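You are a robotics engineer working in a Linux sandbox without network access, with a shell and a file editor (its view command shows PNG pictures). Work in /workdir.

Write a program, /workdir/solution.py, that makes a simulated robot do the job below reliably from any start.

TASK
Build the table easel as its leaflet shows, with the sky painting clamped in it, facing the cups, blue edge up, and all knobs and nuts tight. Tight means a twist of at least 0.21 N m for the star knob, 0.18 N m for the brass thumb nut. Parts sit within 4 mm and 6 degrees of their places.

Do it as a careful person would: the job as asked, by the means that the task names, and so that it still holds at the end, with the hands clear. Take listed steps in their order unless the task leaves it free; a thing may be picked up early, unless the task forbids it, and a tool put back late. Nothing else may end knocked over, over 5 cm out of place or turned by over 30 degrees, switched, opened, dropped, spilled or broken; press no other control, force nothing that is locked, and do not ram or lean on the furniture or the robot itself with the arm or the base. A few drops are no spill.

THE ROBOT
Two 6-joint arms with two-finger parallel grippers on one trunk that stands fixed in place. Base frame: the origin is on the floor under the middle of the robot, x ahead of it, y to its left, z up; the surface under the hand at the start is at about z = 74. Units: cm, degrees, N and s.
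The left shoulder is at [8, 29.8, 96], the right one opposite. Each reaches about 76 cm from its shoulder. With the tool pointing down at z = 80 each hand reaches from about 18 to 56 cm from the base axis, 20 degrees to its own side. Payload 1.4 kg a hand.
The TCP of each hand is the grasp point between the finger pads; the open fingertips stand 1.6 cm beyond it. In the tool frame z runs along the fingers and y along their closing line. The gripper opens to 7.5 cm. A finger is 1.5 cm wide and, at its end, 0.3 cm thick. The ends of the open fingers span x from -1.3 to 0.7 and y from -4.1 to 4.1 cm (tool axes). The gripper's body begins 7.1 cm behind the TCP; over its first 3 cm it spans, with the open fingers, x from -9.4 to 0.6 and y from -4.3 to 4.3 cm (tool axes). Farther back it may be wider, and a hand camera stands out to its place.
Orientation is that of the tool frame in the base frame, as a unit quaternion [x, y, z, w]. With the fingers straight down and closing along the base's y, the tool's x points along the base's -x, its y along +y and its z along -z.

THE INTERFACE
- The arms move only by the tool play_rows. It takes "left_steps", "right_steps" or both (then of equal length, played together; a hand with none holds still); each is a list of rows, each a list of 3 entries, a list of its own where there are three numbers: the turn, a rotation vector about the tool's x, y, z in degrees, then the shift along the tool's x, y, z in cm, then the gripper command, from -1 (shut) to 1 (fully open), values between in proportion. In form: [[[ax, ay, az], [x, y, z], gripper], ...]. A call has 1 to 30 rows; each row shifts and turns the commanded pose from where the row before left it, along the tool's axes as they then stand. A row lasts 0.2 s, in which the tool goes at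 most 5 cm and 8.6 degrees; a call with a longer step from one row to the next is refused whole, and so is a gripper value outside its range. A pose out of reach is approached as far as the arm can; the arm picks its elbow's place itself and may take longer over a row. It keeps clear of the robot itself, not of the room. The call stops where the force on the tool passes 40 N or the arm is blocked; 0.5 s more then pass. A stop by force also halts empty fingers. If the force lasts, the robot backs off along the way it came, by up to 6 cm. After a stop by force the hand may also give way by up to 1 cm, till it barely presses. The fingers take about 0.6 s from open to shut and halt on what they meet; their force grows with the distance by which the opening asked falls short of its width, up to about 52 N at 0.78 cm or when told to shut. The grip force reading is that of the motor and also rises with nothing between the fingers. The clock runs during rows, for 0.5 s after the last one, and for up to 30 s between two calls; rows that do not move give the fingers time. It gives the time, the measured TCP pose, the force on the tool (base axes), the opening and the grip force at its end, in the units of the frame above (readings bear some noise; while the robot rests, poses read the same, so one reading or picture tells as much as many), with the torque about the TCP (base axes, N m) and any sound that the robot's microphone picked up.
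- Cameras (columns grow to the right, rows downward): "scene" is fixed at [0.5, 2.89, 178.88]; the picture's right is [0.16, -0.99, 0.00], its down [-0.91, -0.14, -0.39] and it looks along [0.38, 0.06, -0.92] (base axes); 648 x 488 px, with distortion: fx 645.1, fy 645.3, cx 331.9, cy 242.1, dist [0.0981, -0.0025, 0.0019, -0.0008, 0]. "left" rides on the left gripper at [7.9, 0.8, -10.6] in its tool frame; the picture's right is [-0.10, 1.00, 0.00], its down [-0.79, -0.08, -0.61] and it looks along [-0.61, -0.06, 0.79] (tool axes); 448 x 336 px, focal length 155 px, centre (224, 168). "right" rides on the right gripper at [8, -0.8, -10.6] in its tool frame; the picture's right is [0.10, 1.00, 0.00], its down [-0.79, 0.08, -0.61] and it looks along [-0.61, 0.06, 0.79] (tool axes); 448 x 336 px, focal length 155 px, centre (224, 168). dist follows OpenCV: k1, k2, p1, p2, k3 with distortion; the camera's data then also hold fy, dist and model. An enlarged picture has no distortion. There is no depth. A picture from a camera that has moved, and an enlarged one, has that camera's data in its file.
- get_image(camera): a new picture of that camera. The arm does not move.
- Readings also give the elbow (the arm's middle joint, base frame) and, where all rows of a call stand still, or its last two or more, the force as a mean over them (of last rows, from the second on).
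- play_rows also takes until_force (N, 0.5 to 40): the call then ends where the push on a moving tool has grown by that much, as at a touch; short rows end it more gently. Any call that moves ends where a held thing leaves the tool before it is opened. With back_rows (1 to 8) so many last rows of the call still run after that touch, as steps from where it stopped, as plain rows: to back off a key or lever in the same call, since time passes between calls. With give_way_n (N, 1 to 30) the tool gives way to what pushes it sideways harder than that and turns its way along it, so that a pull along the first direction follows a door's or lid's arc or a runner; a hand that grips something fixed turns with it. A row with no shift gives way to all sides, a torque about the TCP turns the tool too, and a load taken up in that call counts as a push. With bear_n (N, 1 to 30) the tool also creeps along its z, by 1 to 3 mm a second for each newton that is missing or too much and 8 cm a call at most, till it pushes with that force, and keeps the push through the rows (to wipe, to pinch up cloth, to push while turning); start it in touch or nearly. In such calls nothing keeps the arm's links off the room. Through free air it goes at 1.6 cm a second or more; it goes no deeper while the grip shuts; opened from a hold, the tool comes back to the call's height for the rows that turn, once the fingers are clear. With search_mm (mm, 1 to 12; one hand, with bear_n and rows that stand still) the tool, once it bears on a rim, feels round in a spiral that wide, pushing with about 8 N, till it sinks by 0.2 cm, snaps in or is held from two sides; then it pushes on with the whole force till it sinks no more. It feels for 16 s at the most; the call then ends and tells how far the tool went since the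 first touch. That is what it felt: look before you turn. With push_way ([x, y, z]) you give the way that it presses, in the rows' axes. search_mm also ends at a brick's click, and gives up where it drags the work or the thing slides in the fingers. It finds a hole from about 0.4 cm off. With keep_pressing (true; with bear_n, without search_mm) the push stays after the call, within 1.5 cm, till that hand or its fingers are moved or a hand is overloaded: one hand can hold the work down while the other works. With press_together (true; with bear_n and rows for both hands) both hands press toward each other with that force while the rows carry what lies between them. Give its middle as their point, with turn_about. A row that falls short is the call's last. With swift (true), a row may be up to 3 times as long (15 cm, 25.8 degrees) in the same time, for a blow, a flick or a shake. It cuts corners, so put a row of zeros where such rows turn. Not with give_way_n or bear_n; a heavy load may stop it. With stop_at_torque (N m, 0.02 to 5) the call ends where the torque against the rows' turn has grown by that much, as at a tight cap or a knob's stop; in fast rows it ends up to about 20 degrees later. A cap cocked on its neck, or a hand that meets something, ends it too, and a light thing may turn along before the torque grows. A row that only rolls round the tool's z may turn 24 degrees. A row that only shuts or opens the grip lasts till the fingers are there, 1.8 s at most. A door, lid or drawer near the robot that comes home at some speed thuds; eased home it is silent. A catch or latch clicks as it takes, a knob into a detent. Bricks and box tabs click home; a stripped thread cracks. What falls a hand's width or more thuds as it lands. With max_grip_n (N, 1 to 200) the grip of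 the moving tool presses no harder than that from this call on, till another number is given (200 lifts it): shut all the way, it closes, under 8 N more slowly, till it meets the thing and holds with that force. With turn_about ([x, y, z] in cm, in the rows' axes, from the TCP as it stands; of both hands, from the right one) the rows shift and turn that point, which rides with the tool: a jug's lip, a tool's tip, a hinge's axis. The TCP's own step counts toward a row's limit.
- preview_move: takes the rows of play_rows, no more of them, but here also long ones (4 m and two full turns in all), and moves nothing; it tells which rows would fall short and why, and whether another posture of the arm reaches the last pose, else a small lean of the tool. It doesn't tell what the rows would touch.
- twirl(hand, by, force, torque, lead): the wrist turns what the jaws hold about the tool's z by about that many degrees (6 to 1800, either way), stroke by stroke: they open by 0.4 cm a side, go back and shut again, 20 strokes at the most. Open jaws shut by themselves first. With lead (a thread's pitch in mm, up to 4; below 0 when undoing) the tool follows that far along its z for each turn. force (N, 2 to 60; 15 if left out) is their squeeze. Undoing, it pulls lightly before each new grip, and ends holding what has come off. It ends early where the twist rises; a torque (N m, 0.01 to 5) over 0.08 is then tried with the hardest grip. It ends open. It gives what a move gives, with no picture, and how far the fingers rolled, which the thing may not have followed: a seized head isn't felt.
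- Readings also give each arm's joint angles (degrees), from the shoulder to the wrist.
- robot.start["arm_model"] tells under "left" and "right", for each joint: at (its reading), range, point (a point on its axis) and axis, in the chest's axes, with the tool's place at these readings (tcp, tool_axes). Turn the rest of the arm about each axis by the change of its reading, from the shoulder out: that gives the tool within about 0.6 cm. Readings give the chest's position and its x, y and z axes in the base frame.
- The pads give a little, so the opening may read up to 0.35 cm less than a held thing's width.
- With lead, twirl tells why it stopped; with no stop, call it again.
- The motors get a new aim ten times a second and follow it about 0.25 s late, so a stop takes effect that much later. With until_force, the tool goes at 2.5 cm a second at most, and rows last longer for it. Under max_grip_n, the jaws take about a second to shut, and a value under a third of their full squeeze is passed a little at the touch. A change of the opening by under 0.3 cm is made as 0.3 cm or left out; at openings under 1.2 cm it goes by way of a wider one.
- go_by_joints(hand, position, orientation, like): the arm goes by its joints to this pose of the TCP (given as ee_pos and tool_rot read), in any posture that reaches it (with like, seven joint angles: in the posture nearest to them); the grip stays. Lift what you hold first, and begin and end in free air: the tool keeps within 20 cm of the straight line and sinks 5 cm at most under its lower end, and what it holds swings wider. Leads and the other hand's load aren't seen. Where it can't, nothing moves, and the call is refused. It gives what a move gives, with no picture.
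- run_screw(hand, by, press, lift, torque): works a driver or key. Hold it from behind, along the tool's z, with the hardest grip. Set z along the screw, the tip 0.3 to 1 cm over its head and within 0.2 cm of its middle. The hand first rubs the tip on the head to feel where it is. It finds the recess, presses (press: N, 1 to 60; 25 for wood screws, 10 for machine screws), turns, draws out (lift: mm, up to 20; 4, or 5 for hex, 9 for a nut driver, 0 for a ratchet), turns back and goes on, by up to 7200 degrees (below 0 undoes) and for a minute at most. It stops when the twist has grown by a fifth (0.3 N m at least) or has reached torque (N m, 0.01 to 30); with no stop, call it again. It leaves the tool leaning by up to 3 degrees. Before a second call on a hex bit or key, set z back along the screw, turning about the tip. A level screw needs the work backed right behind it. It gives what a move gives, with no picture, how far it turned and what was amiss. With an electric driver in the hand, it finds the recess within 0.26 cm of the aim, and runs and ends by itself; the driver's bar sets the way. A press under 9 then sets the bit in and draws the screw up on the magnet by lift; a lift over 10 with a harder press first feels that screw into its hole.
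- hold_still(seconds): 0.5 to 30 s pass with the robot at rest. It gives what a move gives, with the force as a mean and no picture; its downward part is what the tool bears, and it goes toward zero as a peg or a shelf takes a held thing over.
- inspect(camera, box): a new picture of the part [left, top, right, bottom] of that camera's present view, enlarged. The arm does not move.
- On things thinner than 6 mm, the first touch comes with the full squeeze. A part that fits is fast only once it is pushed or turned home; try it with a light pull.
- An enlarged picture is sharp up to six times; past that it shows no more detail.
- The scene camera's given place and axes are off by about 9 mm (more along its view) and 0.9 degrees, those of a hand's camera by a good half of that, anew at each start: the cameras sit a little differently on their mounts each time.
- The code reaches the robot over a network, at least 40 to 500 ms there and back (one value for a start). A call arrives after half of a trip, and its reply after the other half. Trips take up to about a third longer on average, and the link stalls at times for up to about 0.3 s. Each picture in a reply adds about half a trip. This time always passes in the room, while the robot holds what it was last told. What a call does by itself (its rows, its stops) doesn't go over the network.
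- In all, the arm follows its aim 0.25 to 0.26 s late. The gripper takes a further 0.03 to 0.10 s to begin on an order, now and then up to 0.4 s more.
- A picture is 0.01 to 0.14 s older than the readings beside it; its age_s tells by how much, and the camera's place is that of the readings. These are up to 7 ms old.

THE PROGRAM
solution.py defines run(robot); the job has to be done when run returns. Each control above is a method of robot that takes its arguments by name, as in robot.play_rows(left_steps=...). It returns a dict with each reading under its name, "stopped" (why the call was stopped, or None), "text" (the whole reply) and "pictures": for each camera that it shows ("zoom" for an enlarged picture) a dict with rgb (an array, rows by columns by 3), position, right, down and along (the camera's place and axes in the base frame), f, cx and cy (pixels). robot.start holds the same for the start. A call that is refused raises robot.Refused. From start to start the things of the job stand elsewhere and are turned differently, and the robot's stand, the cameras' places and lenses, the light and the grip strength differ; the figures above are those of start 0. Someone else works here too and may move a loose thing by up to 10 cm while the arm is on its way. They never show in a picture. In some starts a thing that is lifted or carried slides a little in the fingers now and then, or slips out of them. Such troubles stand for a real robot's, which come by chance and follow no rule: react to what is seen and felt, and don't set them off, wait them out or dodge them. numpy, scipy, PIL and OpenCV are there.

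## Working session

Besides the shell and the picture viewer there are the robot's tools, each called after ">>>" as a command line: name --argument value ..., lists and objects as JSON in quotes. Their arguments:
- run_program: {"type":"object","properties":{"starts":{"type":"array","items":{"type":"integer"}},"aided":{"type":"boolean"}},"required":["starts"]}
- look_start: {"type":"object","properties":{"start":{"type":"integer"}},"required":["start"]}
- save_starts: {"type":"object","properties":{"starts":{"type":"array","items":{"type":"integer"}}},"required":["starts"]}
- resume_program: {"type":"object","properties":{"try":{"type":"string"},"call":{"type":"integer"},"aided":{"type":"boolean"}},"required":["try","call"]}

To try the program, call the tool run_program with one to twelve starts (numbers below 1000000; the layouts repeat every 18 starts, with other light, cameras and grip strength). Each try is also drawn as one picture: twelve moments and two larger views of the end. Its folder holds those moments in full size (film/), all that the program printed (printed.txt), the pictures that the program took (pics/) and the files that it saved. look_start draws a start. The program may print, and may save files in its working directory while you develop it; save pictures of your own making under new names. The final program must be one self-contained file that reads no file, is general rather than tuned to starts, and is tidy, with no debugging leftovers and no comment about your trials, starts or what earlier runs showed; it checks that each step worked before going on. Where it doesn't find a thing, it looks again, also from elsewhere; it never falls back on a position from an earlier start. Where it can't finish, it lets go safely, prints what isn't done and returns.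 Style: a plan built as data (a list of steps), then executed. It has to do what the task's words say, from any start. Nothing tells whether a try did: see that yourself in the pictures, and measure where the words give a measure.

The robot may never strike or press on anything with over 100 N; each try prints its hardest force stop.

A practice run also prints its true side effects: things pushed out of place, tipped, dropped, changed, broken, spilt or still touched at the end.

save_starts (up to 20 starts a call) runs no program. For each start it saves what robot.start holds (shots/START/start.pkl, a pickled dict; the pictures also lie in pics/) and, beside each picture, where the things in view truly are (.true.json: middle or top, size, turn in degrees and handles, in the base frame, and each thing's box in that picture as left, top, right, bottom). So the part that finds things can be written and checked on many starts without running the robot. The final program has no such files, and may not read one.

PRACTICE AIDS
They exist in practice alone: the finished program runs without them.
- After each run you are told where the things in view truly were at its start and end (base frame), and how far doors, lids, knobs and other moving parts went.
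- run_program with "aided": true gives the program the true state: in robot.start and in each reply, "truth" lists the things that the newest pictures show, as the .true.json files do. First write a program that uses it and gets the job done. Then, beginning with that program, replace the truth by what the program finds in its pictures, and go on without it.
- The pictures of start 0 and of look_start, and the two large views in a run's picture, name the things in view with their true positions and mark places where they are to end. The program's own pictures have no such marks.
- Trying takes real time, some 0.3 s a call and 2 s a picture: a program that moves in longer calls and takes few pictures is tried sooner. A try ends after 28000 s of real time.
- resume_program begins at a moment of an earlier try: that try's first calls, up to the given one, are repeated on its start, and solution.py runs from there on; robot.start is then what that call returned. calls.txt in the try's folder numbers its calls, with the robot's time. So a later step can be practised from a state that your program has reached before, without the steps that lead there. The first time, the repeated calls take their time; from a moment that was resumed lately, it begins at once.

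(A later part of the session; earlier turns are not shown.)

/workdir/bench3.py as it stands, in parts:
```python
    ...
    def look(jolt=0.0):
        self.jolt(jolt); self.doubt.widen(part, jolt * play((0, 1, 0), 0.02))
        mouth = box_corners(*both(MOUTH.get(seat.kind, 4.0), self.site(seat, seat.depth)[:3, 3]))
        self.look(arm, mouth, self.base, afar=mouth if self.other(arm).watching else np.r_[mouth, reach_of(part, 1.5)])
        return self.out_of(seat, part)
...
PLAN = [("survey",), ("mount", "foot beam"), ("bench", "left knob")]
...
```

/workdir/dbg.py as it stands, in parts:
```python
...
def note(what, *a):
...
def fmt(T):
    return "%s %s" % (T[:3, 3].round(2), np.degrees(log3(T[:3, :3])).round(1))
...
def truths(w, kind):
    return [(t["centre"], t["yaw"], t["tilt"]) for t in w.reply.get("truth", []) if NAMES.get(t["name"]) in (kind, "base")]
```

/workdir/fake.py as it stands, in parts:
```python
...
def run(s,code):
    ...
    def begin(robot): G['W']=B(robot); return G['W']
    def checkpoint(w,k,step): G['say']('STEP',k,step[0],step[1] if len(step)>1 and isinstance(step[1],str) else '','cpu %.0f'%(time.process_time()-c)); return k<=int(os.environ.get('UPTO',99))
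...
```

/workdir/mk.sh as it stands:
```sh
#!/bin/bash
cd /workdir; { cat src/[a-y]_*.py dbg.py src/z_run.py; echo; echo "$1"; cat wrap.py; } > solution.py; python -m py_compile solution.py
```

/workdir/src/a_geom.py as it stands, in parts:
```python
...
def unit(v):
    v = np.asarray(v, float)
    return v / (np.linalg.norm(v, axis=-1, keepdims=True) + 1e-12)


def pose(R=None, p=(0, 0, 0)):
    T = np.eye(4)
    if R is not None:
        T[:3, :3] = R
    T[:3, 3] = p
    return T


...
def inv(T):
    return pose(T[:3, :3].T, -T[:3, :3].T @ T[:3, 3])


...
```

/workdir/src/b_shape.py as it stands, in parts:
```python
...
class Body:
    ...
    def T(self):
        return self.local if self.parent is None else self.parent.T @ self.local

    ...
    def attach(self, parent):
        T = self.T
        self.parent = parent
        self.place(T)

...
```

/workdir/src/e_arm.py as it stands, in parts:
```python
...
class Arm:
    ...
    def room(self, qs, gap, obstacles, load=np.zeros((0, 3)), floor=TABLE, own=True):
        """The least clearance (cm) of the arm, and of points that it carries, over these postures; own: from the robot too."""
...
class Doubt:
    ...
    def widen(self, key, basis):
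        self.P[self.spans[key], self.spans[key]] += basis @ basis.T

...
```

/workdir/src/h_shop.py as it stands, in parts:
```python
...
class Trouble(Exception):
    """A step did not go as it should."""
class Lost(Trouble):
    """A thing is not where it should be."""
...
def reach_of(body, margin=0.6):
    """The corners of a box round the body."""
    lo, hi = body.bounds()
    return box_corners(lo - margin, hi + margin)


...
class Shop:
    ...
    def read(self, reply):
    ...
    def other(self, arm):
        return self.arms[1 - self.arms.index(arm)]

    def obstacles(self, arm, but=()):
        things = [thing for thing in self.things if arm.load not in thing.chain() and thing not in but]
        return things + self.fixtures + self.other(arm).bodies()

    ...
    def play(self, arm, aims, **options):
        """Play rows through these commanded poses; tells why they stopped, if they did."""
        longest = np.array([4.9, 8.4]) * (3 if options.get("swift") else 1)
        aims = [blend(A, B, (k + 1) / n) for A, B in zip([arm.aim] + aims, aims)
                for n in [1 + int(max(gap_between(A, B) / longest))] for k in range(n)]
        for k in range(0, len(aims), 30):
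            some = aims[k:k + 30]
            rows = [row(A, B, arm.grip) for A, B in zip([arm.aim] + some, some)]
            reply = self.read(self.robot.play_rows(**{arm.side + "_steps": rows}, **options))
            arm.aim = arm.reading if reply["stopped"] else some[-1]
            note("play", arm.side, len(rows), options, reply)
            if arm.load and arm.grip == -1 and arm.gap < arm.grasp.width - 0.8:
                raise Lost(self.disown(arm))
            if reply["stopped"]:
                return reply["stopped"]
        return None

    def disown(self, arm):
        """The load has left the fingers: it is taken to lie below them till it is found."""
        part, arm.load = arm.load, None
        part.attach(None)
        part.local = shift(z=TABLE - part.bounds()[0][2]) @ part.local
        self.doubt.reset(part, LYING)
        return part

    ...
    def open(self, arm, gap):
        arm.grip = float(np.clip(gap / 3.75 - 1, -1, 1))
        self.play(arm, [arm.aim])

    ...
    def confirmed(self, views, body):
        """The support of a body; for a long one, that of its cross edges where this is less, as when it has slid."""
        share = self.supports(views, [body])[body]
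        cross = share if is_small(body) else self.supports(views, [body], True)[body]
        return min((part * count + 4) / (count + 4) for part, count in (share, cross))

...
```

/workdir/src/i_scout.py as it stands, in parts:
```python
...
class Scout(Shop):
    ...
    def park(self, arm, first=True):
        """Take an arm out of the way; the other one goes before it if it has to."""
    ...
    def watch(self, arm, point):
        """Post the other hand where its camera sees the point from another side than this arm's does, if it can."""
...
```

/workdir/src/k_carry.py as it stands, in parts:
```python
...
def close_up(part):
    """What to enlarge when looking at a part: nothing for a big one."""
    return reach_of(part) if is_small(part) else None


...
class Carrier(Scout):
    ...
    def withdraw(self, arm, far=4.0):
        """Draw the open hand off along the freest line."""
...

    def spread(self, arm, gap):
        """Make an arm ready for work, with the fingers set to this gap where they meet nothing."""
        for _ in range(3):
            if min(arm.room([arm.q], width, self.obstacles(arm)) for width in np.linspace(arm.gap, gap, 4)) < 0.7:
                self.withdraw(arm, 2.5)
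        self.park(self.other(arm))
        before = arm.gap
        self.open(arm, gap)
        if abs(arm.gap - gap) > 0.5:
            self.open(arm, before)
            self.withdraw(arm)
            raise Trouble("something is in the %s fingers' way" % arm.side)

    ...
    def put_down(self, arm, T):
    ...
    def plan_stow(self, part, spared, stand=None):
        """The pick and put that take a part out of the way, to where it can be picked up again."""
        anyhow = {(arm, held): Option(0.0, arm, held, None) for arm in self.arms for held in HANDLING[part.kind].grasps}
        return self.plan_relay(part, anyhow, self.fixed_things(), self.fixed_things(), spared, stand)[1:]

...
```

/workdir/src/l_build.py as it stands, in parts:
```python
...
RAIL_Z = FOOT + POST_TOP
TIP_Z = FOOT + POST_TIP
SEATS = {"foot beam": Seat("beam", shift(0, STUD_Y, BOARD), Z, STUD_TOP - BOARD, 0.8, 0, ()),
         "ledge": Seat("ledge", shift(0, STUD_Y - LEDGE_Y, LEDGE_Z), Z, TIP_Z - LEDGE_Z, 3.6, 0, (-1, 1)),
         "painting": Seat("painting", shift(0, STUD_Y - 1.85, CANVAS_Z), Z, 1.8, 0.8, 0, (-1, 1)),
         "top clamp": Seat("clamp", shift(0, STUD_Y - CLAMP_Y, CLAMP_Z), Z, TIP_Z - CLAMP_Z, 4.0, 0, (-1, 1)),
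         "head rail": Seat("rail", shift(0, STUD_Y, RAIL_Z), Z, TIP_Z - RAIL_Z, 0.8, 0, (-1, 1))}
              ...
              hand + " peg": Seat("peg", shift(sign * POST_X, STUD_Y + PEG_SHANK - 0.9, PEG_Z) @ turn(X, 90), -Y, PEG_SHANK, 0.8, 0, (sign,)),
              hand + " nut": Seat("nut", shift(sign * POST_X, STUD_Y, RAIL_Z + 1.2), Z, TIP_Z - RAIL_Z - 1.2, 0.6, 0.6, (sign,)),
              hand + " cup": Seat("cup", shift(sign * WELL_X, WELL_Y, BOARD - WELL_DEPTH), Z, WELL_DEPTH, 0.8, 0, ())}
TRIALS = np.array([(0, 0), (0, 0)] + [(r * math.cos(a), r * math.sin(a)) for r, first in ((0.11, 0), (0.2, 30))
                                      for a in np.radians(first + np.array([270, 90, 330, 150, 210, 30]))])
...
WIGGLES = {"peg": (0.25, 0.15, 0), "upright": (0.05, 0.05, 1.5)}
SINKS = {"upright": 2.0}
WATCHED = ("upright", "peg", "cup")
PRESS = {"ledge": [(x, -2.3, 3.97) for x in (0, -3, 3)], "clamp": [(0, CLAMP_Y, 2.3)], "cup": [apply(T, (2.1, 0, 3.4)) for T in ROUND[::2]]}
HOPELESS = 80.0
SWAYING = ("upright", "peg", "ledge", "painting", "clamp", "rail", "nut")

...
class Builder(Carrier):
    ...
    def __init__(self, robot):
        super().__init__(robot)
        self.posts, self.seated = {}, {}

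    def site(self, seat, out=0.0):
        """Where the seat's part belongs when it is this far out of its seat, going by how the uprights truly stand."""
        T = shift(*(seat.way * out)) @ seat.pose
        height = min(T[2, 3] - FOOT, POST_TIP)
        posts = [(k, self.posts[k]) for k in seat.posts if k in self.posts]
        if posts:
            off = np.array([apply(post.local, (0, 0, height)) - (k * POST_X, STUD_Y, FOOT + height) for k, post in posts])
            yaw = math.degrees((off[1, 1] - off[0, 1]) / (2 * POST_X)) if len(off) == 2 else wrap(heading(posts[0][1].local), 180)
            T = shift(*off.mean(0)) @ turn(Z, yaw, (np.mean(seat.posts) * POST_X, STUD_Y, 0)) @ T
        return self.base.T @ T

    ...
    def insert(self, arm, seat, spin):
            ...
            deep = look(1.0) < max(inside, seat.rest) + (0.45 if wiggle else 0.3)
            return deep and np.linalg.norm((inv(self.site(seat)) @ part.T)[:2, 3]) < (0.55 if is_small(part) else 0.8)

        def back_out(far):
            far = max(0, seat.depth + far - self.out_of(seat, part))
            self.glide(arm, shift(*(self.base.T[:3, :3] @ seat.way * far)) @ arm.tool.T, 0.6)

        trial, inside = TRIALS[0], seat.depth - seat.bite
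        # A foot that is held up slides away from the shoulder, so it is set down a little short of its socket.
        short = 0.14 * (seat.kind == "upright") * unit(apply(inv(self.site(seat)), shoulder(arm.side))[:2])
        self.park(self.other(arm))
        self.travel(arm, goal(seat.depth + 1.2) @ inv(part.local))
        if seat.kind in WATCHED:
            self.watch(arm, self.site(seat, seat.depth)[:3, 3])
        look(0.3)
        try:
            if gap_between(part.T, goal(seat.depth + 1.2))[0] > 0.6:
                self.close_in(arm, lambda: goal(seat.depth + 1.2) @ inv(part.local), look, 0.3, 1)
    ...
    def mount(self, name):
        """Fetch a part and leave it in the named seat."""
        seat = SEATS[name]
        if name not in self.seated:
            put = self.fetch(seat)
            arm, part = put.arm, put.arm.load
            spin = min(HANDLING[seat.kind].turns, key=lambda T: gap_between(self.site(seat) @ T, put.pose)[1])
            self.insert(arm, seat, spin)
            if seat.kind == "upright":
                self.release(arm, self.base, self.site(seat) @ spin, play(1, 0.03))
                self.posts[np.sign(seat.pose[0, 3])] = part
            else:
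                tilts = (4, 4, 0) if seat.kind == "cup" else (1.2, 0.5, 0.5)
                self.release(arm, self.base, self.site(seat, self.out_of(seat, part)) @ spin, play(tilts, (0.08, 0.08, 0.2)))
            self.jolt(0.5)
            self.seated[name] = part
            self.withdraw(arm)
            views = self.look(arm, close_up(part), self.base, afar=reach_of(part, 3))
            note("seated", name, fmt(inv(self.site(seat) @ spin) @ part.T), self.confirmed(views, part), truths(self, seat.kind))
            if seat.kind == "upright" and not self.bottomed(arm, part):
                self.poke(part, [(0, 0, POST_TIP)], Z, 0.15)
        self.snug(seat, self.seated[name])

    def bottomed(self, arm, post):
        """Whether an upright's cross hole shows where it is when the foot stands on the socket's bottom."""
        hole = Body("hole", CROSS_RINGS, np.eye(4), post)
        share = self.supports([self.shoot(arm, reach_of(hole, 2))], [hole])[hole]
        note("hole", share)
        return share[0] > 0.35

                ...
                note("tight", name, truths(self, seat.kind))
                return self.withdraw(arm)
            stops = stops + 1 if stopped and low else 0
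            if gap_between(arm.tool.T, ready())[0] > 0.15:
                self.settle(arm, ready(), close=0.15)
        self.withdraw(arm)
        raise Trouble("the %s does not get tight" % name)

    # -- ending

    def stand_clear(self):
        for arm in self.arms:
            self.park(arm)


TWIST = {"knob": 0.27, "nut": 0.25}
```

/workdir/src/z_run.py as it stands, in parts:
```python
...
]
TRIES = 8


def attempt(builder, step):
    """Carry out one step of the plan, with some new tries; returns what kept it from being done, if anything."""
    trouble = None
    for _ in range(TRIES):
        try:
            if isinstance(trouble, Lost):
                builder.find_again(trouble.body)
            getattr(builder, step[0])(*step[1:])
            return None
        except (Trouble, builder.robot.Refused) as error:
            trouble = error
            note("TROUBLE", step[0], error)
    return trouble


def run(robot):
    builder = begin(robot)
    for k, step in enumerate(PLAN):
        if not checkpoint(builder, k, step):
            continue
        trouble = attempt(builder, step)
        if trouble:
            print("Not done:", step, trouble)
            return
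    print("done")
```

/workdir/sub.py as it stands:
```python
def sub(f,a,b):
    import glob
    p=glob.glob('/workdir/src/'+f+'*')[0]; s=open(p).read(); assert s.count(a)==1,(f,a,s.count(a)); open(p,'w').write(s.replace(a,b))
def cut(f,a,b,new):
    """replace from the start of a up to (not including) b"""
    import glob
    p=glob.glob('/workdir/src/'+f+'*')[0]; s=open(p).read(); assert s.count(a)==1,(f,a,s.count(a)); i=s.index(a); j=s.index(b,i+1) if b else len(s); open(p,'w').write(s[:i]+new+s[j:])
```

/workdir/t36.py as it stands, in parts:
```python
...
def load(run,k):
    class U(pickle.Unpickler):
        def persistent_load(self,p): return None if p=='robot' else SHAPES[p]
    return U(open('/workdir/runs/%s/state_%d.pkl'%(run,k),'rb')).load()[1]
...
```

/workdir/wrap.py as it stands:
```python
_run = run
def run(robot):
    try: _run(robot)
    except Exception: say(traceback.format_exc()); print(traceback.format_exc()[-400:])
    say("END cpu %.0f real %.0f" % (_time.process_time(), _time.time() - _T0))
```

```bash
cd /workdir; cat > ed9.py <<'EOF'
exec(open('sub.py').read())
sub('l_', 'Z, TIP_Z - RAIL_Z - 1.2, 0.6, 0.6, (sign,))', 'Z, TIP_Z - RAIL_Z - 1.08, 0.72, 0.6, (sign,))')
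sub('l_', 'SINKS = {"upright": 2.0}\n', 'SINKS = {"upright": 2.0}\nSHORT = {"upright": 0.14, "nut": 0.12}\n')
sub('l_', '''        # A foot that is held up slides away from the shoulder, so it is set down a little short of its socket.
        short = 0.14 * (seat.kind == "upright") * unit(''', '''        # The wrist is soft: what it sets on a rim slides away from the shoulder, so some parts are aimed a little short.
        short = SHORT.get(seat.kind, 0) * unit(''')
cut('l_', '''            views = self.look(arm, close_up(part), self.base, afar=reach_of(part, 3))
''', '''            if seat.kind == "upright" and not self.bottomed''', '''            self.verify(arm, name)
''')
sub('l_', '''    def bottomed(self, arm, post):''', '''    def verify(self, arm, name):
        """See that a part is in its seat, at need from a second side too; if it is not, it counts as loose again."""
        part = self.seated[name]
        for again in (False, True):
            if again:
                self.doubt.widen(part, play(2, 0.2))
                self.watch(arm, part.T[:3, 3])
            views = self.look(arm, close_up(part), self.base, afar=reach_of(part, 3))
            note("seated", name, fmt(inv(self.site(SEATS[name])) @ part.T), self.confirmed(views, part), truths(self, part.kind))
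            if self.confirmed(views, part) > 0.45 - 0.07 * again:
                return
        del self.seated[name]
        raise Lost(self.fallen(part))

    def bottomed(self, arm, post):''')
sub('l_', '''        self.posts, self.seated = {}, {}
''', '''        self.seated = {}
''')
sub('l_', '''        posts = [(k, self.posts[k]) for k in seat.posts if k in self.posts]
''', '''        posts = [(k, self.seated[POSTS[k]]) for k in seat.posts if POSTS[k] in self.seated]
''')
sub('l_', '''                self.posts[np.sign(seat.pose[0, 3])] = part
''', '')
sub('l_', '''TRIALS = np.array(''', '''POSTS = {-1: "left upright", 1: "right upright"}
TRIALS = np.array(''')
sub('l_', '''SWAYING = (''', '''TWIST = {"knob": 0.27, "nut": 0.25}
SWAYING = (''')
cut('l_', '''    # -- ending
''', None, '''    # -- ending

    def stand_clear(self):
        """Put down whatever is still held, and take the hands away."""
        for arm in self.arms:
            if arm.load:
                pick, put = self.plan_stow(arm.load, [])
                if pick is None:
                    raise Trouble("there is no place to put the %s down" % arm.load.kind)
                self.put_down(arm, put.pose)
        for arm in self.arms:
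            self.draw_off(arm, arm.gap)
            self.park(arm)
''')
cut('h_', '''                raise Lost(self.disown(arm))
''', '''            if reply["stopped"]:
                return''', '''                part, arm.load = arm.load, None
                raise Lost(self.fallen(part))
''')
cut('h_', '''    def disown(self, arm):''', '''        part.attach(None)''', '''    def fallen(self, part):
        """A part has left the fingers or its seat: it is taken to lie on the table below till it is found."""
''')
cut('k_', '''    def spread(self, arm, gap):''', '''        self.park(self.other(arm))
        before''', '''    def draw_off(self, arm, gap):
        """Draw the hand back till its fingers could go to this gap and meet nothing."""
        for _ in range(3):
            if min(arm.room([arm.q], width, self.obstacles(arm)) for width in np.linspace(arm.gap, gap, 4)) < 0.7:
                self.withdraw(arm, 2.5)

    def spread(self, arm, gap):
        """Make an arm ready for work, with the fingers set to this gap."""
        self.draw_off(arm, gap)
''')
cut('z_', '''def run(robot):''', None, '''def run(robot):
    builder = begin(robot)
    for k, step in enumerate(PLAN):
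        if not checkpoint(builder, k, step):
            continue
        trouble = attempt(builder, step)
        if trouble:
            attempt(builder, PLAN[-1])
            print("Stopped, because %s. Not done: %s." % (trouble, "; ".join(" ".join(step) for step in PLAN[k:] if step[0] in WORK)))
            return
    print("The easel is built.")
''')
sub('z_', '''TRIES = 8
''', '''WORK = ("mount", "tighten")
TRIES = 8
''')
sub('z_', 'except (Trouble, builder.robot.Refused) as error', 'except (Trouble, ValueError, builder.robot.Refused) as error')
EOF
python ed9.py; grep -n "disown\|self.posts" src/*.py dbg.py fake.py; cat allfake.sh; ./mk.sh; cat src/e_arm.py src/f_plan.py
```

```text
export OMP_NUM_THREADS=1; cd /workdir; L="${@:-0 1 2 3 4 5 6 7 8 9 10 11 12 13 14 15 16 17}"; echo $L | tr ' ' '\n' | xargs -P 2 -I{} sh -c 'python fake.py {} > tmp/f{}.txt 2>&1'; for s in $L; do cat tmp/f$s.txt | uniq -f2 | head -${N:-12}; done


# ---------------------------------------------------------------- an arm as it truly stands

JOINT_AXES = (2, 1, 1, 1, 0, 2)
WEIGHTS = ((1, (0, 0, 15), 1.3), (2, (14, 0, 5), 1.0), (3, (4, 0, -4), 0.5), (6, (-4, 0, -9), 0.8))
ERRORS, PASSING = 28, slice(22, 28)
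FINGER_CLOUDS = {way: FINGERS[way].cloud(0.8) for way in FINGERS}
LIMB_CLOUDS = {2: LIMBS[2].cloud(3.0), 3: LIMBS[3].cloud(2.2)}


def error_terms(F):
    """How the tool is turned and shifted from its reading by one standard deviation of each of the arm's errors.

    They are: the joints' zeros, their sag, the hand's seat, the stand's, and a rest that passes as the arm moves."""
    R, p = F[6][:3, :3], F[6][:3, 3]
    axes = np.array([frame[:3, k] for frame, k in zip(F, JOINT_AXES)])
    origins = np.array([frame[:3, 3] for frame in F[:6]])
    J = np.r_[axes.T, np.cross(axes, p - origins).T]
    centres = np.array([apply(F[i], c) for i, c, _ in WEIGHTS])
    borne = np.triu(np.ones((4, 4))) * [mass for *_, mass in WEIGHTS]
    arms = borne @ centres - borne.sum(1)[:, None] * origins[1:5]
    torques = 0.098 * (arms[:, 0] * axes[1:5, 1] - arms[:, 1] * axes[1:5, 0])
    return np.hstack([J * math.radians(1.7), J[:, 1:5] * torques * np.radians([0.3, 0.3, 1, 1]),
                      np.kron(np.diag([math.radians(1.5), 0.35]), R), play(1.0, 0.35), play(0.25, 0.12)])


class Arm:
    """One arm: its readings, what is known of their errors, and its bodies."""

    def __init__(self, side, mount):
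        self.side, self.mount, self.errors = side, mount, np.zeros(ERRORS)
        self.reading, self.aim, self.gap, self.grip = np.eye(4), np.eye(4), 7.5, 1.0
        self.load, self.grasp, self.watching, self.travelled = None, None, False, False
        self.tool = Body("tool", None, np.eye(4))
        self.camera = Body("camera", None, mount, self.tool)
        self.fingers = [Body("robot", FINGERS[way], np.eye(4), self.tool) for way in (-1, 1)]
        self.hand = [Body("robot", HAND_SHAPE, np.eye(4), self.tool), Body("lens", lens_shape(mount), np.eye(4), self.tool)]
        self.limbs = [Body("robot", shape, np.eye(4)) for shape in LIMBS]
        self.hand_cloud = np.vstack([body.shape.cloud(1.3) for body in self.hand])

    @property
    def q(self):
        return inverse(self.side, self.reading)

    def bodies(self):
        return self.fingers + self.hand + self.limbs

    def tool_of(self, F):
        return nudged(F[6], F[6][:3, 3], error_terms(F) @ self.errors)

    def update(self):
        F = links(self.side, self.q)
        self.tool.local = self.tool_of(F)
        for way, finger in zip((-1, 1), self.fingers):
            finger.local = shift(y=way * self.gap / 2)
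        for limb, frame in zip(self.limbs, F):
            limb.local = frame

    def joints_for(self, T, rounds=2):
        """The joint readings with which the tool is truly at T."""
        aim, q = T, inverse(self.side, T)
        for _ in range(rounds):
            aim = aim @ inv(self.tool_of(links(self.side, q))) @ T
            q = inverse(self.side, aim)
        return q

    def outline(self, gap):
        """Points on the hand in the tool's axes, and the room that each of them wants."""
        fingers = np.vstack([FINGER_CLOUDS[way] + (0, way * gap / 2, 0) for way in (-1, 1)])
        return np.vstack([fingers, self.hand_cloud]), np.r_[0.06 * (1.55 - fingers[:, 2]), np.full(len(self.hand_cloud), 0.5)]

    def room(self, qs, gap, obstacles, load=np.zeros((0, 3)), floor=TABLE, own=True):
        """The least clearance (cm) of the arm, and of points that it carries, over these postures; own: from the robot too."""
        points, pad = self.outline(gap)
        pad = np.r_[pad, np.zeros(len(load)), np.full(sum(map(len, LIMB_CLOUDS.values())), 0.5)]
        clouds, least = [], 9.0
        for q in qs:
            F = links(self.side, q)
            hand = apply(self.tool_of(F), np.vstack([points, load]))
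            clouds += [hand] + [apply(F[i], cloud) for i, cloud in LIMB_CLOUDS.items()]
            if own and hand[:, 0].min() < FRONT + 5:
                least = min(least, STAND.distance(apply(F[6], points)).min() - 0.55)
            for i in range(3 * own):
                least = min(least, 2 * LIMBS[i].distance(apply(inv(F[i]), hand[len(points) - len(self.hand_cloud)::3])).min() + 0.3)
        return min(least, clearance(np.vstack(clouds), obstacles, np.tile(pad, len(qs)), floor))


def distances(P, obstacles):
    """How far each point keeps from the obstacles; from 3.5 cm on, all is one."""
    d = np.full(len(P), 3.5)
    low, high = P.min(0) - 3.5, P.max(0) + 3.5
    for body in obstacles:
        lo, hi = body.bounds()
        if np.all(lo < high) and np.all(hi > low):
            near = np.flatnonzero(P[:, 2] < hi[2] + 3.5)
            for k in (0, 1):
                near = near[np.abs(P[near, k] - (lo[k] + hi[k]) / 2) < (hi[k] - lo[k]) / 2 + 3.5]
            if len(near):
                d[near] = np.minimum(d[near], body.shape.distance(apply(inv(body.T), P[near])))
    return d


def clearance(P, obstacles, pad=0.0, floor=TABLE):
    """How far the points keep from the floor level and the obstacles, less their pads."""
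    return float((np.minimum(distances(P, obstacles), P[:, 2] - floor) - pad).min())


class Doubt:
    """The joint covariance of all that is estimated: poses of bodies and errors of arms."""

    def __init__(self):
        self.spans, self.P = {}, np.zeros((0, 0))

    def reset(self, key, basis):
        if key not in self.spans:
            self.spans[key] = slice(len(self.P), len(self.P) + len(basis))
            self.P = np.pad(self.P, (0, len(basis)))
        self.P[self.spans[key]] = self.P[:, self.spans[key]] = 0
        self.widen(key, basis)

    def widen(self, key, basis):
        self.P[self.spans[key], self.spans[key]] += basis @ basis.T

    def widen_together(self, bases):
        """Widen the doubt of several bodies by steps that they take in common."""
        rows = [k for key in bases for k in range(len(self.P))[self.spans[key]]]
        steps = np.array([step for basis in bases.values() for step in basis])
        self.P[np.ix_(rows, rows)] += steps @ steps.T if rows else 0

    def mark(self):
        return self.P.copy(), {key: key.errors.copy() if isinstance(key, Arm) else key.local for key in self.spans}

    def rewind(self, mark):
        self.P, values = mark
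        for key, value in values.items():
            if isinstance(key, Arm):
                key.errors = value
                key.update()
            else:
                key.local = value

    def fade(self, arm, keep):
        """The passing part of an arm's error is renewed as the arm moves."""
        rows = np.arange(len(self.P))[self.spans[arm]][PASSING]
        arm.errors[PASSING] *= keep
        self.P[rows] *= keep
        self.P[:, rows] *= keep
        self.P[rows, rows] += 1 - keep ** 2

    def freedom(self, bodies, arms):
        """The steps of these bodies and of the arms' tools for a row of unit numbers, and the whole state's steps."""
        A = np.zeros((len(bodies) + len(arms), 6, len(self.P)))
        for rows, key in zip(A, bodies + arms):
            rows[:, self.spans[key]] = error_terms(links(key.side, key.q)) if key in arms else np.eye(6)
        A = A.reshape(-1, len(self.P))
        sizes, ways = np.linalg.eigh(A @ self.P @ A.T)
        sizes, ways = np.sqrt(sizes[sizes > 1e-10]), ways[:, sizes > 1e-10]
        steps = (ways * sizes).reshape(-1, 6, len(sizes))
        return dict(zip(bodies + [arm.tool for arm in arms], steps)), self.P @ A.T @ ways / sizes

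    def accept(self, gain, a, spread):
        change = gain @ a
        self.P -= gain @ (np.eye(len(a)) - spread) @ gain.T
        for key, span in self.spans.items():
            if isinstance(key, Arm):
                key.errors += change[span]
                key.update()
            else:
                key.local = nudged(key.local, pivot_of(key), change[span])


# ---------------------------------------------------------------- finding a way for an arm

JOINT_PACE = np.array([1.0, 1.0, 0.8, 0.5, 0.45, 0.3])


def between(a, b, step=3.0):
    n = max(1, math.ceil(np.abs((b - a) * JOINT_PACE).max() / step))
    return [a + (b - a) * (k + 1) / n for k in range(n)]


def line_of(A, B, cm=1.5, degrees=5.0):
    """Poses on the straight way from A to B, without A."""
    far, angle = gap_between(A, B)
    n = max(1, math.ceil(far / cm), math.ceil(angle / degrees))
    return [blend(A, B, (k + 1) / n) for k in range(n)]


def find_way(arm, goal, obstacles, rng, margin):
    """Postures that lead from the present one to the goal and keep the margin, or as much of it as the ends do."""
    start, gap = arm.q, max(arm.gap, 3.75 * (1 + arm.grip) if arm.load is None else 0)
    load = np.zeros((0, 3)) if arm.load is None else apply(arm.load.local, arm.load.shape.cloud(1.0))
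    ends = [(q, arm.room([q], gap, obstacles, load) - 0.25) for q in (start, goal)]

    def free(a, b):
        qs = between(a, b)
        needs = np.array([min([margin] + [room + 0.07 * max(0, np.abs((q - end) * JOINT_PACE).max() - 2) for end, room in ends])
                          for q in qs]).round(1)
        for need in np.unique(needs)[::-1]:
            some = [q for q, n in zip(qs, needs) if n == need]
            if any(arm.room(some[k::3], gap, obstacles, load) < need for k in range(min(3, len(some)))):
                return False
        return True

    def shortened(way):
        short = [way[0]]
        while len(way) > 1:
            k = next((k for k in range(len(way) - 1, 1, -1) if free(way[0], way[k])), 1)
            way = way[k:]
            short.append(way[0])
        return short

    def eased(q):
        """Postures that raise the hand or draw it back, and from which the way to q is free."""
        T = forward(arm.side, q)
        plain = [shift(z=h) @ T for h in (4, 9, 16)] + [shift(z=h) @ T @ shift(z=-6) for h in (0, 6)]
        for ways in (plain, [shift(*rng.uniform((-6, -6, 0), (6, 6, 12))) @ T for _ in range(25)]):
            found = [p for p in inverse(arm.side, np.array(ways)) if slack(p) > 2 and free(q, p)]
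            if found:
                break
        return found[:5]

    if free(start, goal):
        return [start, goal]
    trees = [[[q]] + [[q, p] for p in eased(q)] for q in (start, goal)]
    pairs = sorted(itertools.product(*trees), key=lambda pair: pair[0][-1][1] + pair[0][-1][2] + pair[1][-1][1] + pair[1][-1][2])
    for a, b in pairs[:6]:
        if free(a[-1], b[-1]):
            return shortened(a + b[::-1])
    for trial in range(300):
        wide = min(1.0, 0.3 + trial / 100)
        q = start + (goal - start) * rng.random() + rng.normal(size=6) * wide * (35, 30, 30, 35, 35, 40) - (0, 12, 12, 0, 0, 0)
        q = np.clip(q, LIMITS[:, 0] + 4, LIMITS[:, 1] - 4)
        if slack(q) < 3 or arm.room([q], gap, obstacles, load) < margin:
            continue
        joined = []
        for tree in trees:
            near = sorted(tree, key=lambda way: np.linalg.norm((way[-1] - q) * JOINT_PACE))[:2]
            way = next((way + [q] for way in near if free(way[-1], q)), None)
            if way:
                tree.append(way)
                joined.append(way)
        if len(joined) == 2:
            return shortened(joined[0] + joined[1][-2::-1])
    return None
```

```bash
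cd /workdir; ./mk.sh; K="TROUBLE|Error|Traceback|Stopped|END|built" ./allfake.sh 2 6
```

```text
The easel is built.
== 2 36s sim 1277 pics 339 calls 477
1277 #477 END cpu 36 real 36
The easel is built.
== 6 69s sim 1475 pics 368 calls 541
1475 #541 END cpu 70 real 69
```

>>> run_program --starts '[126,129,132,133,136,137,127,131]' --aided true

```text
start 126: the program ran to its end; ended at 316 s after 128 calls; force stops 0; side effects: none; picture: runs/041_start126/film.png
truly, at the start (base frame, cm): easel base middle [33.2, 14.8, 77.5], turned -94.0 degrees; foot beam middle [17.6, 14.1, 75.8], turned -91.0 degrees; easel upright middle [28.1, 32.2, 74.9], turned -88.0 degrees; ledge peg middle [22.4, 20.0, 76.4], turned 104.0 degrees; dipper cup middle [17.8, -2.4, 75.7], turned -95.0 degrees; easel upright middle [28.3, 37.6, 74.9], turned -85.0 degrees; ledge peg middle [22.4, 24.3, 76.4], turned -16.0 degrees; dipper cup middle [59.1, -2.0, 75.7], turned 117.0 degrees; canvas ledge middle [29.3, 48.8, 76.0], turned -168.0 degrees; sky painting middle [44.1, -16.2, 81.3], turned -86.0 degrees; top clamp middle [32.9, -9.6, 75.1], turned -87.0 degrees; head rail middle [23.8, -7.6, 74.6], turned 86.0 degrees; star knob middle [27.3, -26.1, 74.7], turned 91.0 degrees; brass thumb nut middle [46.3, 35.1, 74.7], turned 81.0 degrees; star knob middle [33.3, -25.3, 74.7], turned 0.0 degrees; brass thumb nut middle [49.8, 8.3, 74.7], turned -87.0 degrees
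truly, at the end (base frame, cm): easel base middle [33.2, 14.8, 77.5], turned -94.0 degrees; foot beam middle [17.6, 14.1, 75.8], turned -91.0 degrees; easel upright middle [28.1, 32.2, 74.9], turned -88.0 degrees; ledge peg middle [22.4, 20.0, 76.4], turned 104.0 degrees; dipper cup middle [17.8, -2.4, 75.7], turned -95.0 degrees; easel upright middle [28.3, 37.6, 74.9], turned -85.0 degrees; ledge peg middle [22.4, 24.3, 76.4], turned -16.0 degrees; dipper cup middle [59.1, -2.0, 75.7], turned 117.0 degrees; canvas ledge middle [29.3, 48.8, 76.0], turned -168.0 degrees; sky painting middle [44.1, -16.2, 81.3], turned -86.0 degrees; top clamp middle [32.9, -9.6, 75.1], turned -87.0 degrees; head rail middle [23.8, -7.6, 74.6], turned 86.0 degrees; star knob middle [27.3, -26.1, 74.7], turned 91.0 degrees; brass thumb nut middle [46.3, 35.1, 74.7], turned 81.0 degrees; star knob middle [33.3, -25.3, 74.7], turned 0.0 degrees; brass thumb nut middle [49.8, 8.3, 74.7], turned -87.0 degrees
Stopped, because the peg is not where it was. Not done: mount foot beam; mount left knob; tighten left knob; mount right knob; tighten right knob; mount right upright; mount left upright; mount right peg; mount left peg; mount ledge; mount painting; mount top clamp; mount head rail; mount left nut; tighten left nut; mount right nut; tighten right nut; mount left cup; mount right cup.

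start 129: the program ran to its end; ended at 2491 s after 1284 calls; force stops 0; side effects: none; picture: runs/041_start129/film.png
truly, at the start (base frame, cm): easel base middle [43.8, 15.0, 77.5], turned -90.0 degrees; foot beam middle [29.7, 14.6, 75.8], turned 91.0 degrees; easel upright middle [36.9, 31.7, 74.9], turned -95.0 degrees; ledge peg middle [58.3, 33.9, 76.4], turned 149.0 degrees; dipper cup middle [36.8, -21.5, 75.7], turned -90.0 degrees; easel upright middle [39.2, 37.0, 74.9], turned -88.0 degrees; ledge peg middle [59.3, 9.6, 76.4], turned 129.0 degrees; dipper cup middle [43.2, -25.8, 75.7], turned 169.0 degrees; canvas ledge middle [47.9, 44.6, 76.0], turned -5.0 degrees; sky painting middle [54.5, -11.1, 81.3], turned -95.0 degrees; top clamp middle [45.6, -8.4, 75.1], turned -93.0 degrees; head rail middle [27.2, -7.5, 74.6], turned -101.0 degrees; star knob middle [38.3, -12.4, 74.7], turned 127.0 degrees; brass thumb nut middle [34.6, -1.3, 74.7], turned 0.0 degrees; star knob middle [72.3, -5.6, 74.7], turned 130.0 degrees; brass thumb nut middle [72.3, 2.1, 74.7], turned -176.0 degrees
truly, at the end (base frame, cm): easel base middle [38.0, 14.0, 77.5], turned -49.0 degrees; foot beam middle [40.9, 16.5, 77.8], turned 131.0 degrees; easel upright middle [44.1, 12.7, 89.1], turned -49.0 degrees; dipper cup middle [30.5, 16.7, 76.7], turned -18.0 degrees; easel upright middle [37.6, 20.2, 89.1], turned -48.0 degrees; dipper cup middle [39.7, 6.2, 76.7], turned -75.0 degrees; canvas ledge middle [40.0, 15.7, 83.8], turned -49.0 degrees; sky painting middle [39.3, 15.0, 90.5], turned -48.0 degrees; top clamp middle [40.1, 15.7, 97.5], turned -49.0 degrees; head rail middle [40.8, 16.5, 100.4], turned -49.0 degrees; star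 knob middle [34.2, 24.0, 80.3], turned -159.0 degrees; brass thumb nut middle [37.5, 20.1, 101.7], turned 5.0 degrees; star knob middle [47.4, 9.0, 80.3], turned 116.0 degrees; brass thumb nut middle [44.1, 12.7, 101.7], turned 115.0 degrees; long stretcher bar middle [27.5, -64.0, 75.7], turned 90.0 degrees
The easel is built.

start 132: the program ran to its end; ended at 2850 s after 1550 calls; force stops 0; side effects: none; picture: runs/041_start132/film.png
truly, at the start (base frame, cm): easel base middle [39.9, 11.4, 77.5], turned -89.0 degrees; foot beam middle [22.5, 9.7, 75.8], turned -88.0 degrees; easel upright middle [37.3, 28.6, 74.9], turned -91.0 degrees; ledge peg middle [25.4, 24.9, 76.4], turned -160.0 degrees; dipper cup middle [29.6, -8.6, 75.7], turned 128.0 degrees; easel upright middle [36.6, 34.1, 74.9], turned -91.0 degrees; ledge peg middle [62.1, 13.6, 76.4], turned -77.0 degrees; dipper cup middle [39.2, -26.2, 75.7], turned 37.0 degrees; canvas ledge middle [42.9, 40.7, 76.0], turned -176.0 degrees; sky painting middle [46.4, -17.2, 81.3], turned -87.0 degrees; top clamp middle [59.1, -4.1, 75.1], turned -88.0 degrees; head rail middle [23.2, -12.5, 74.6], turned -95.0 degrees; star knob middle [51.5, 3.2, 74.7], turned 88.0 degrees; brass thumb nut middle [57.4, 14.1, 74.7], turned -124.0 degrees; star knob middle [28.6, 1.7, 74.7], turned -105.0 degrees; brass thumb nut middle [36.6, -16.6, 74.7], turned 77.0 degrees
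truly, at the end (base frame, cm): easel base middle [38.3, 7.5, 77.5], turned -80.0 degrees; foot beam middle [41.9, 8.2, 77.8], turned -80.0 degrees; easel upright middle [42.7, 3.3, 89.1], turned -80.0 degrees; ledge peg middle [40.2, 12.9, 81.2], turned 88.0 degrees; dipper cup middle [35.6, -0.1, 76.7], turned -159.0 degrees; easel upright middle [40.9, 13.1, 89.1], turned -80.0 degrees; ledge peg middle [42.0, 3.1, 81.2], turned 98.0 degrees; dipper cup middle [33.1, 13.7, 76.7], turned 126.0 degrees; canvas ledge middle [40.7, 8.0, 83.8], turned -80.0 degrees; sky painting middle [39.8, 7.8, 90.5], turned -80.0 degrees; top clamp middle [40.7, 8.0, 97.5], turned -80.0 degrees; head rail middle [41.7, 8.2, 100.4], turned -81.0 degrees; star knob middle [43.7, -1.7, 80.3], turned 68.0 degrees; brass thumb nut middle [42.6, 3.2, 101.7], turned -131.0 degrees; star knob middle [40.2, 18.0, 80.3], turned -90.0 degrees; brass thumb nut middle [40.8, 13.1, 101.7], turned 95.0 degrees
The easel is built.

start 133: the program ran to its end; ended at 3064 s after 1405 calls; force stops 0; side effects: none; picture: runs/041_start133/film.png
truly, at the start (base frame, cm): easel base middle [30.4, 21.2, 77.5], turned -87.0 degrees; foot beam middle [17.4, 21.0, 75.8], turned -91.0 degrees; easel upright middle [32.1, 37.8, 74.9], turned -86.0 degrees; ledge peg middle [47.6, 7.1, 76.4], turned 139.0 degrees; dipper cup middle [20.0, -16.2, 75.7], turned -152.0 degrees; easel upright middle [30.4, 42.9, 74.9], turned -89.0 degrees; ledge peg middle [50.9, 11.1, 76.4], turned 45.0 degrees; dipper cup middle [32.9, -20.3, 75.7], turned -25.0 degrees; canvas ledge middle [27.9, 51.8, 76.0], turned 18.0 degrees; sky painting middle [43.8, -5.5, 81.3], turned -91.0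 degrees; top clamp middle [33.9, -2.5, 75.1], turned -86.0 degrees; head rail middle [17.8, -3.4, 74.6], turned -98.0 degrees; star knob middle [24.1, -0.8, 74.7], turned 79.0 degrees; brass thumb nut middle [50.6, 37.7, 74.7], turned 54.0 degrees; star knob middle [25.4, -9.0, 74.7], turned -179.0 degrees; brass thumb nut middle [50.8, -6.7, 74.7], turned 33.0 degrees
truly, at the end (base frame, cm): easel base middle [33.5, 19.7, 77.5], turned -52.0 degrees; foot beam middle [36.4, 22.0, 77.8], turned -52.0 degrees; easel upright middle [33.2, 25.8, 89.1], turned -52.0 degrees; dipper cup middle [26.1, 22.8, 76.7], turned 79.0 degrees; dipper cup middle [34.7, 11.7, 76.7], turned 55.0 degrees; canvas ledge middle [35.5, 21.2, 83.8], turned -52.0 degrees; sky painting middle [34.5, 20.9, 90.5], turned -52.0 degrees; top clamp middle [35.5, 21.3, 97.5], turned -52.0 degrees; head rail middle [36.2, 21.8, 100.4], turned -52.0 degrees; star knob middle [30.3, 29.9, 80.3], turned 149.0 degrees; brass thumb nut middle [39.3, 17.9, 101.7], turned 35.0 degrees; brass thumb nut middle [33.2, 25.8, 101.7], turned 52.0 degrees; long stretcher bar middle [17.5, -59.0, 75.7], turned 90.0 degrees; canvas key middle [23.7, -85.1, 75.9], turned -180.0 degrees
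The easel is built.

start 136: the program ran to its end; ended at 2486 s after 1355 calls; force stops 0; side effects: none; picture: runs/041_start136/film.png
truly, at the start (base frame, cm): easel base middle [38.5, 2.8, 77.5], turned 92.0 degrees; foot beam middle [22.7, 5.9, 75.8], turned -100.0 degrees; easel upright middle [38.3, 22.1, 74.9], turned -84.0 degrees; ledge peg middle [37.3, 42.3, 76.4], turned 22.0 degrees; dipper cup middle [25.3, -28.6, 75.7], turned -157.0 degrees; easel upright middle [36.3, 27.9, 74.9], turned -89.0 degrees; ledge peg middle [57.6, 12.7, 76.4], turned -80.0 degrees; dipper cup middle [35.1, -32.1, 75.7], turned -5.0 degrees; canvas ledge middle [30.5, 35.3, 76.0], turned 2.0 degrees; sky painting middle [52.5, -23.7, 81.3], turned -53.0 degrees; top clamp middle [38.9, -19.8, 75.1], turned -76.0 degrees; head rail middle [23.1, -16.4, 74.6], turned -97.0 degrees; star knob middle [29.2, -14.5, 74.7], turned -88.0 degrees; brass thumb nut middle [50.2, -5.3, 74.7], turned -151.0 degrees; star knob middle [52.6, 0.5, 74.7], turned -137.0 degrees; brass thumb nut middle [55.8, 24.4, 74.7], turned 86.0 degrees
truly, at the end (base frame, cm): easel base middle [38.4, 2.2, 77.5], turned -78.0 degrees; foot beam middle [42.1, 2.9, 77.8], turned 102.0 degrees; easel upright middle [41.0, 7.7, 89.1], turned -78.0 degrees; ledge peg middle [42.3, -2.2, 81.2], turned 102.0 degrees; dipper cup middle [33.2, 8.2, 76.7], turned -42.0 degrees; easel upright middle [43.0, -2.0, 89.1], turned -79.0 degrees; ledge peg middle [40.3, 7.6, 81.2], turned 104.0 degrees; dipper cup middle [36.0, -5.4, 76.7], turned 64.0 degrees; canvas ledge middle [40.9, 2.6, 83.8], turned -78.0 degrees; sky painting middle [40.0, 2.4, 90.5], turned -78.0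 degrees; top clamp middle [41.0, 2.6, 97.5], turned -78.0 degrees; head rail middle [41.9, 2.9, 100.4], turned -79.0 degrees; star knob middle [40.1, 12.8, 80.3], turned 122.0 degrees; brass thumb nut middle [41.0, 7.7, 101.7], turned -142.0 degrees; star knob middle [44.1, -6.8, 80.3], turned 27.0 degrees; brass thumb nut middle [43.0, -2.0, 101.7], turned 29.0 degrees
The easel is built.

start 137: the program ran to its end; ended at 83 s after 28 calls; force stops 0; side effects: none; picture: runs/041_start137/film.png
truly, at the start (base frame, cm): easel base middle [30.1, 7.1, 77.5], turned -88.0 degrees; foot beam middle [18.1, 13.2, 75.8], turned -88.0 degrees; easel upright middle [30.6, 28.0, 74.9], turned -90.0 degrees; ledge peg middle [44.3, 10.9, 76.4], turned 152.0 degrees; dipper cup middle [29.1, -30.4, 75.7], turned 78.0 degrees; easel upright middle [34.4, 35.2, 74.9], turned -90.0 degrees; ledge peg middle [53.9, 12.7, 76.4], turned -56.0 degrees; dipper cup middle [18.8, -25.9, 75.7], turned 119.0 degrees; canvas ledge middle [29.7, 43.2, 76.0], turned -167.0 degrees; sky painting middle [47.8, -16.6, 81.3], turned -75.0 degrees; top clamp middle [35.9, -17.3, 75.1], turned -81.0 degrees; head rail middle [18.4, -11.8, 74.6], turned -96.0 degrees; star knob middle [50.8, 2.1, 74.7], turned 147.0 degrees; brass thumb nut middle [54.0, 22.0, 74.7], turned 130.0 degrees; star knob middle [42.1, 4.4, 74.7], turned -112.0 degrees; brass thumb nut middle [23.9, -13.7, 74.7], turned -141.0 degrees
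truly, at the end (base frame, cm): easel base middle [30.1, 7.1, 77.5], turned -88.0 degrees; foot beam middle [18.1, 13.2, 75.8], turned -88.0 degrees; easel upright middle [30.6, 28.0, 74.9], turned -90.0 degrees; ledge peg middle [44.3, 10.9, 76.4], turned 152.0 degrees; dipper cup middle [29.1, -30.4, 75.7], turned 78.0 degrees; easel upright middle [34.4, 35.2, 74.9], turned -90.0 degrees; ledge peg middle [53.9, 12.7, 76.4], turned -56.0 degrees; dipper cup middle [18.8, -25.9, 75.7], turned 119.0 degrees; canvas ledge middle [29.7, 43.2, 76.0], turned -167.0 degrees; sky painting middle [47.8, -16.6, 81.3], turned -75.0 degrees; top clamp middle [35.9, -17.3, 75.1], turned -81.0 degrees; head rail middle [18.4, -11.8, 74.6], turned -96.0 degrees; star knob middle [50.8, 2.1, 74.7], turned 147.0 degrees; brass thumb nut middle [54.0, 22.0, 74.7], turned 130.0 degrees; star knob middle [42.1, 4.4, 74.7], turned -112.0 degrees; brass thumb nut middle [23.9, -13.7, 74.7], turned -141.0 degrees
Stopped, because no hand can bring the beam to its seat. Not done: mount foot beam; mount left knob; tighten left knob; mount right knob; tighten right knob; mount right upright; mount left upright; mount right peg; mount left peg; mount ledge; mount painting; mount top clamp; mount head rail; mount left nut; tighten left nut; mount right nut; tighten right nut; mount left cup; mount right cup.

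start 127: the program ran to its end; ended at 1528 s after 708 calls; force stops 0; side effects: none; picture: runs/041_start127/film.png
truly, at the start (base frame, cm): easel base middle [38.9, 10.4, 77.5], turned 95.0 degrees; foot beam middle [53.0, 10.1, 75.8], turned -95.0 degrees; easel upright middle [45.9, 27.5, 74.9], turned -94.0 degrees; ledge peg middle [48.1, 47.4, 76.4], turned -57.0 degrees; dipper cup middle [33.6, -24.5, 75.7], turned 63.0 degrees; easel upright middle [42.9, 33.0, 74.9], turned -95.0 degrees; ledge peg middle [68.8, 24.4, 76.4], turned -44.0 degrees; dipper cup middle [44.4, -29.4, 75.7], turned 17.0 degrees; canvas ledge middle [42.7, 39.8, 76.0], turned -2.0 degrees; sky painting middle [60.8, -15.9, 81.3], turned -89.0 degrees; top clamp middle [46.4, -13.8, 75.1], turned -102.0 degrees; head rail middle [32.1, -11.2, 74.6], turned -95.0 degrees; star knob middle [55.0, -23.3, 74.7], turned -78.0 degrees; brass thumb nut middle [59.7, 33.0, 74.7], turned 20.0 degrees; star knob middle [55.9, -7.7, 74.7], turned 21.0 degrees; brass thumb nut middle [62.3, 4.0, 74.7], turned 58.0 degrees
truly, at the end (base frame, cm): easel base middle [40.7, 1.7, 77.5], turned -60.0 degrees; foot beam middle [44.0, 3.6, 77.8], turned 120.0 degrees; easel upright middle [46.4, -0.8, 89.1], turned -60.0 degrees; dipper cup middle [33.6, -24.5, 75.7], turned 63.0 degrees; easel upright middle [41.4, 7.9, 89.1], turned -60.0 degrees; dipper cup middle [44.4, -29.4, 75.7], turned 17.0 degrees; canvas ledge middle [43.0, 3.0, 83.9], turned -60.0 degrees; sky painting middle [42.2, 2.3, 90.5], turned -60.0 degrees; top clamp middle [45.9, -21.2, 75.1], turned -165.0 degrees; head rail middle [32.1, -11.2, 74.6], turned -95.0 degrees; star knob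 middle [38.9, 12.2, 80.3], turned 151.0 degrees; brass thumb nut middle [59.7, 33.0, 74.7], turned 20.0 degrees; brass thumb nut middle [62.3, 4.0, 74.7], turned 58.0 degrees; long stretcher bar middle [32.5, -69.0, 75.7], turned 90.0 degrees
Stopped, because no hand can bring the clamp to its seat. Not done: mount top clamp; mount head rail; mount left nut; tighten left nut; mount right nut; tighten right nut; mount left cup; mount right cup.

start 131: the program ran to its end; ended at 2628 s after 1316 calls; force stops 0; side effects: none; picture: runs/041_start131/film.png
truly, at the start (base frame, cm): easel base middle [44.0, 7.3, 77.5], turned -89.0 degrees; foot beam middle [27.0, 7.3, 75.8], turned -86.0 degrees; easel upright middle [40.5, 23.1, 74.9], turned -93.0 degrees; ledge peg middle [32.8, -5.8, 76.4], turned 152.0 degrees; dipper cup middle [35.6, -23.8, 75.7], turned 94.0 degrees; easel upright middle [44.5, 29.5, 74.9], turned -87.0 degrees; ledge peg middle [46.3, -8.8, 76.4], turned -103.0 degrees; dipper cup middle [34.3, -31.2, 75.7], turned 142.0 degrees; canvas ledge middle [37.3, 38.4, 76.0], turned 0.0 degrees; sky painting middle [54.8, -19.5, 81.3], turned -85.0 degrees; top clamp middle [45.2, -20.3, 75.1], turned -84.0 degrees; head rail middle [27.4, -18.7, 74.6], turned -111.0 degrees; star knob middle [36.7, -13.1, 74.7], turned 113.0 degrees; brass thumb nut middle [62.3, 27.6, 74.7], turned -163.0 degrees; star knob middle [62.6, -28.9, 74.7], turned -21.0 degrees; brass thumb nut middle [60.4, -10.5, 74.7], turned 147.0 degrees
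truly, at the end (base frame, cm): easel base middle [40.9, 11.9, 77.5], turned -60.0 degrees; foot beam middle [44.1, 13.9, 77.8], turned -60.0 degrees; easel upright middle [41.5, 18.2, 89.1], turned -60.0 degrees; ledge peg middle [45.9, 9.1, 81.2], turned -46.0 degrees; dipper cup middle [34.0, 16.0, 76.7], turned -176.0 degrees; easel upright middle [46.5, 9.5, 89.1], turned -60.0 degrees; ledge peg middle [40.9, 17.8, 81.2], turned 119.0 degrees; canvas ledge middle [43.1, 13.3, 83.8], turned -60.0 degrees; sky painting middle [42.2, 12.8, 90.5], turned -60.0 degrees; top clamp middle [43.1, 13.3, 97.5], turned -60.0 degrees; head rail middle [43.9, 13.8, 100.4], turned -61.0 degrees; star knob middle [39.1, 22.5, 80.3], turned 155.0 degrees; brass thumb nut middle [41.4, 18.1, 101.7], turned 161.0 degrees; star knob middle [49.1, 5.2, 80.3], turned -70.0 degrees; brass thumb nut middle [46.4, 9.4, 101.7], turned 162.0 degrees; long stretcher bar middle [27.5, -74.0, 75.7], turned 90.0 degrees
The easel is built.
```

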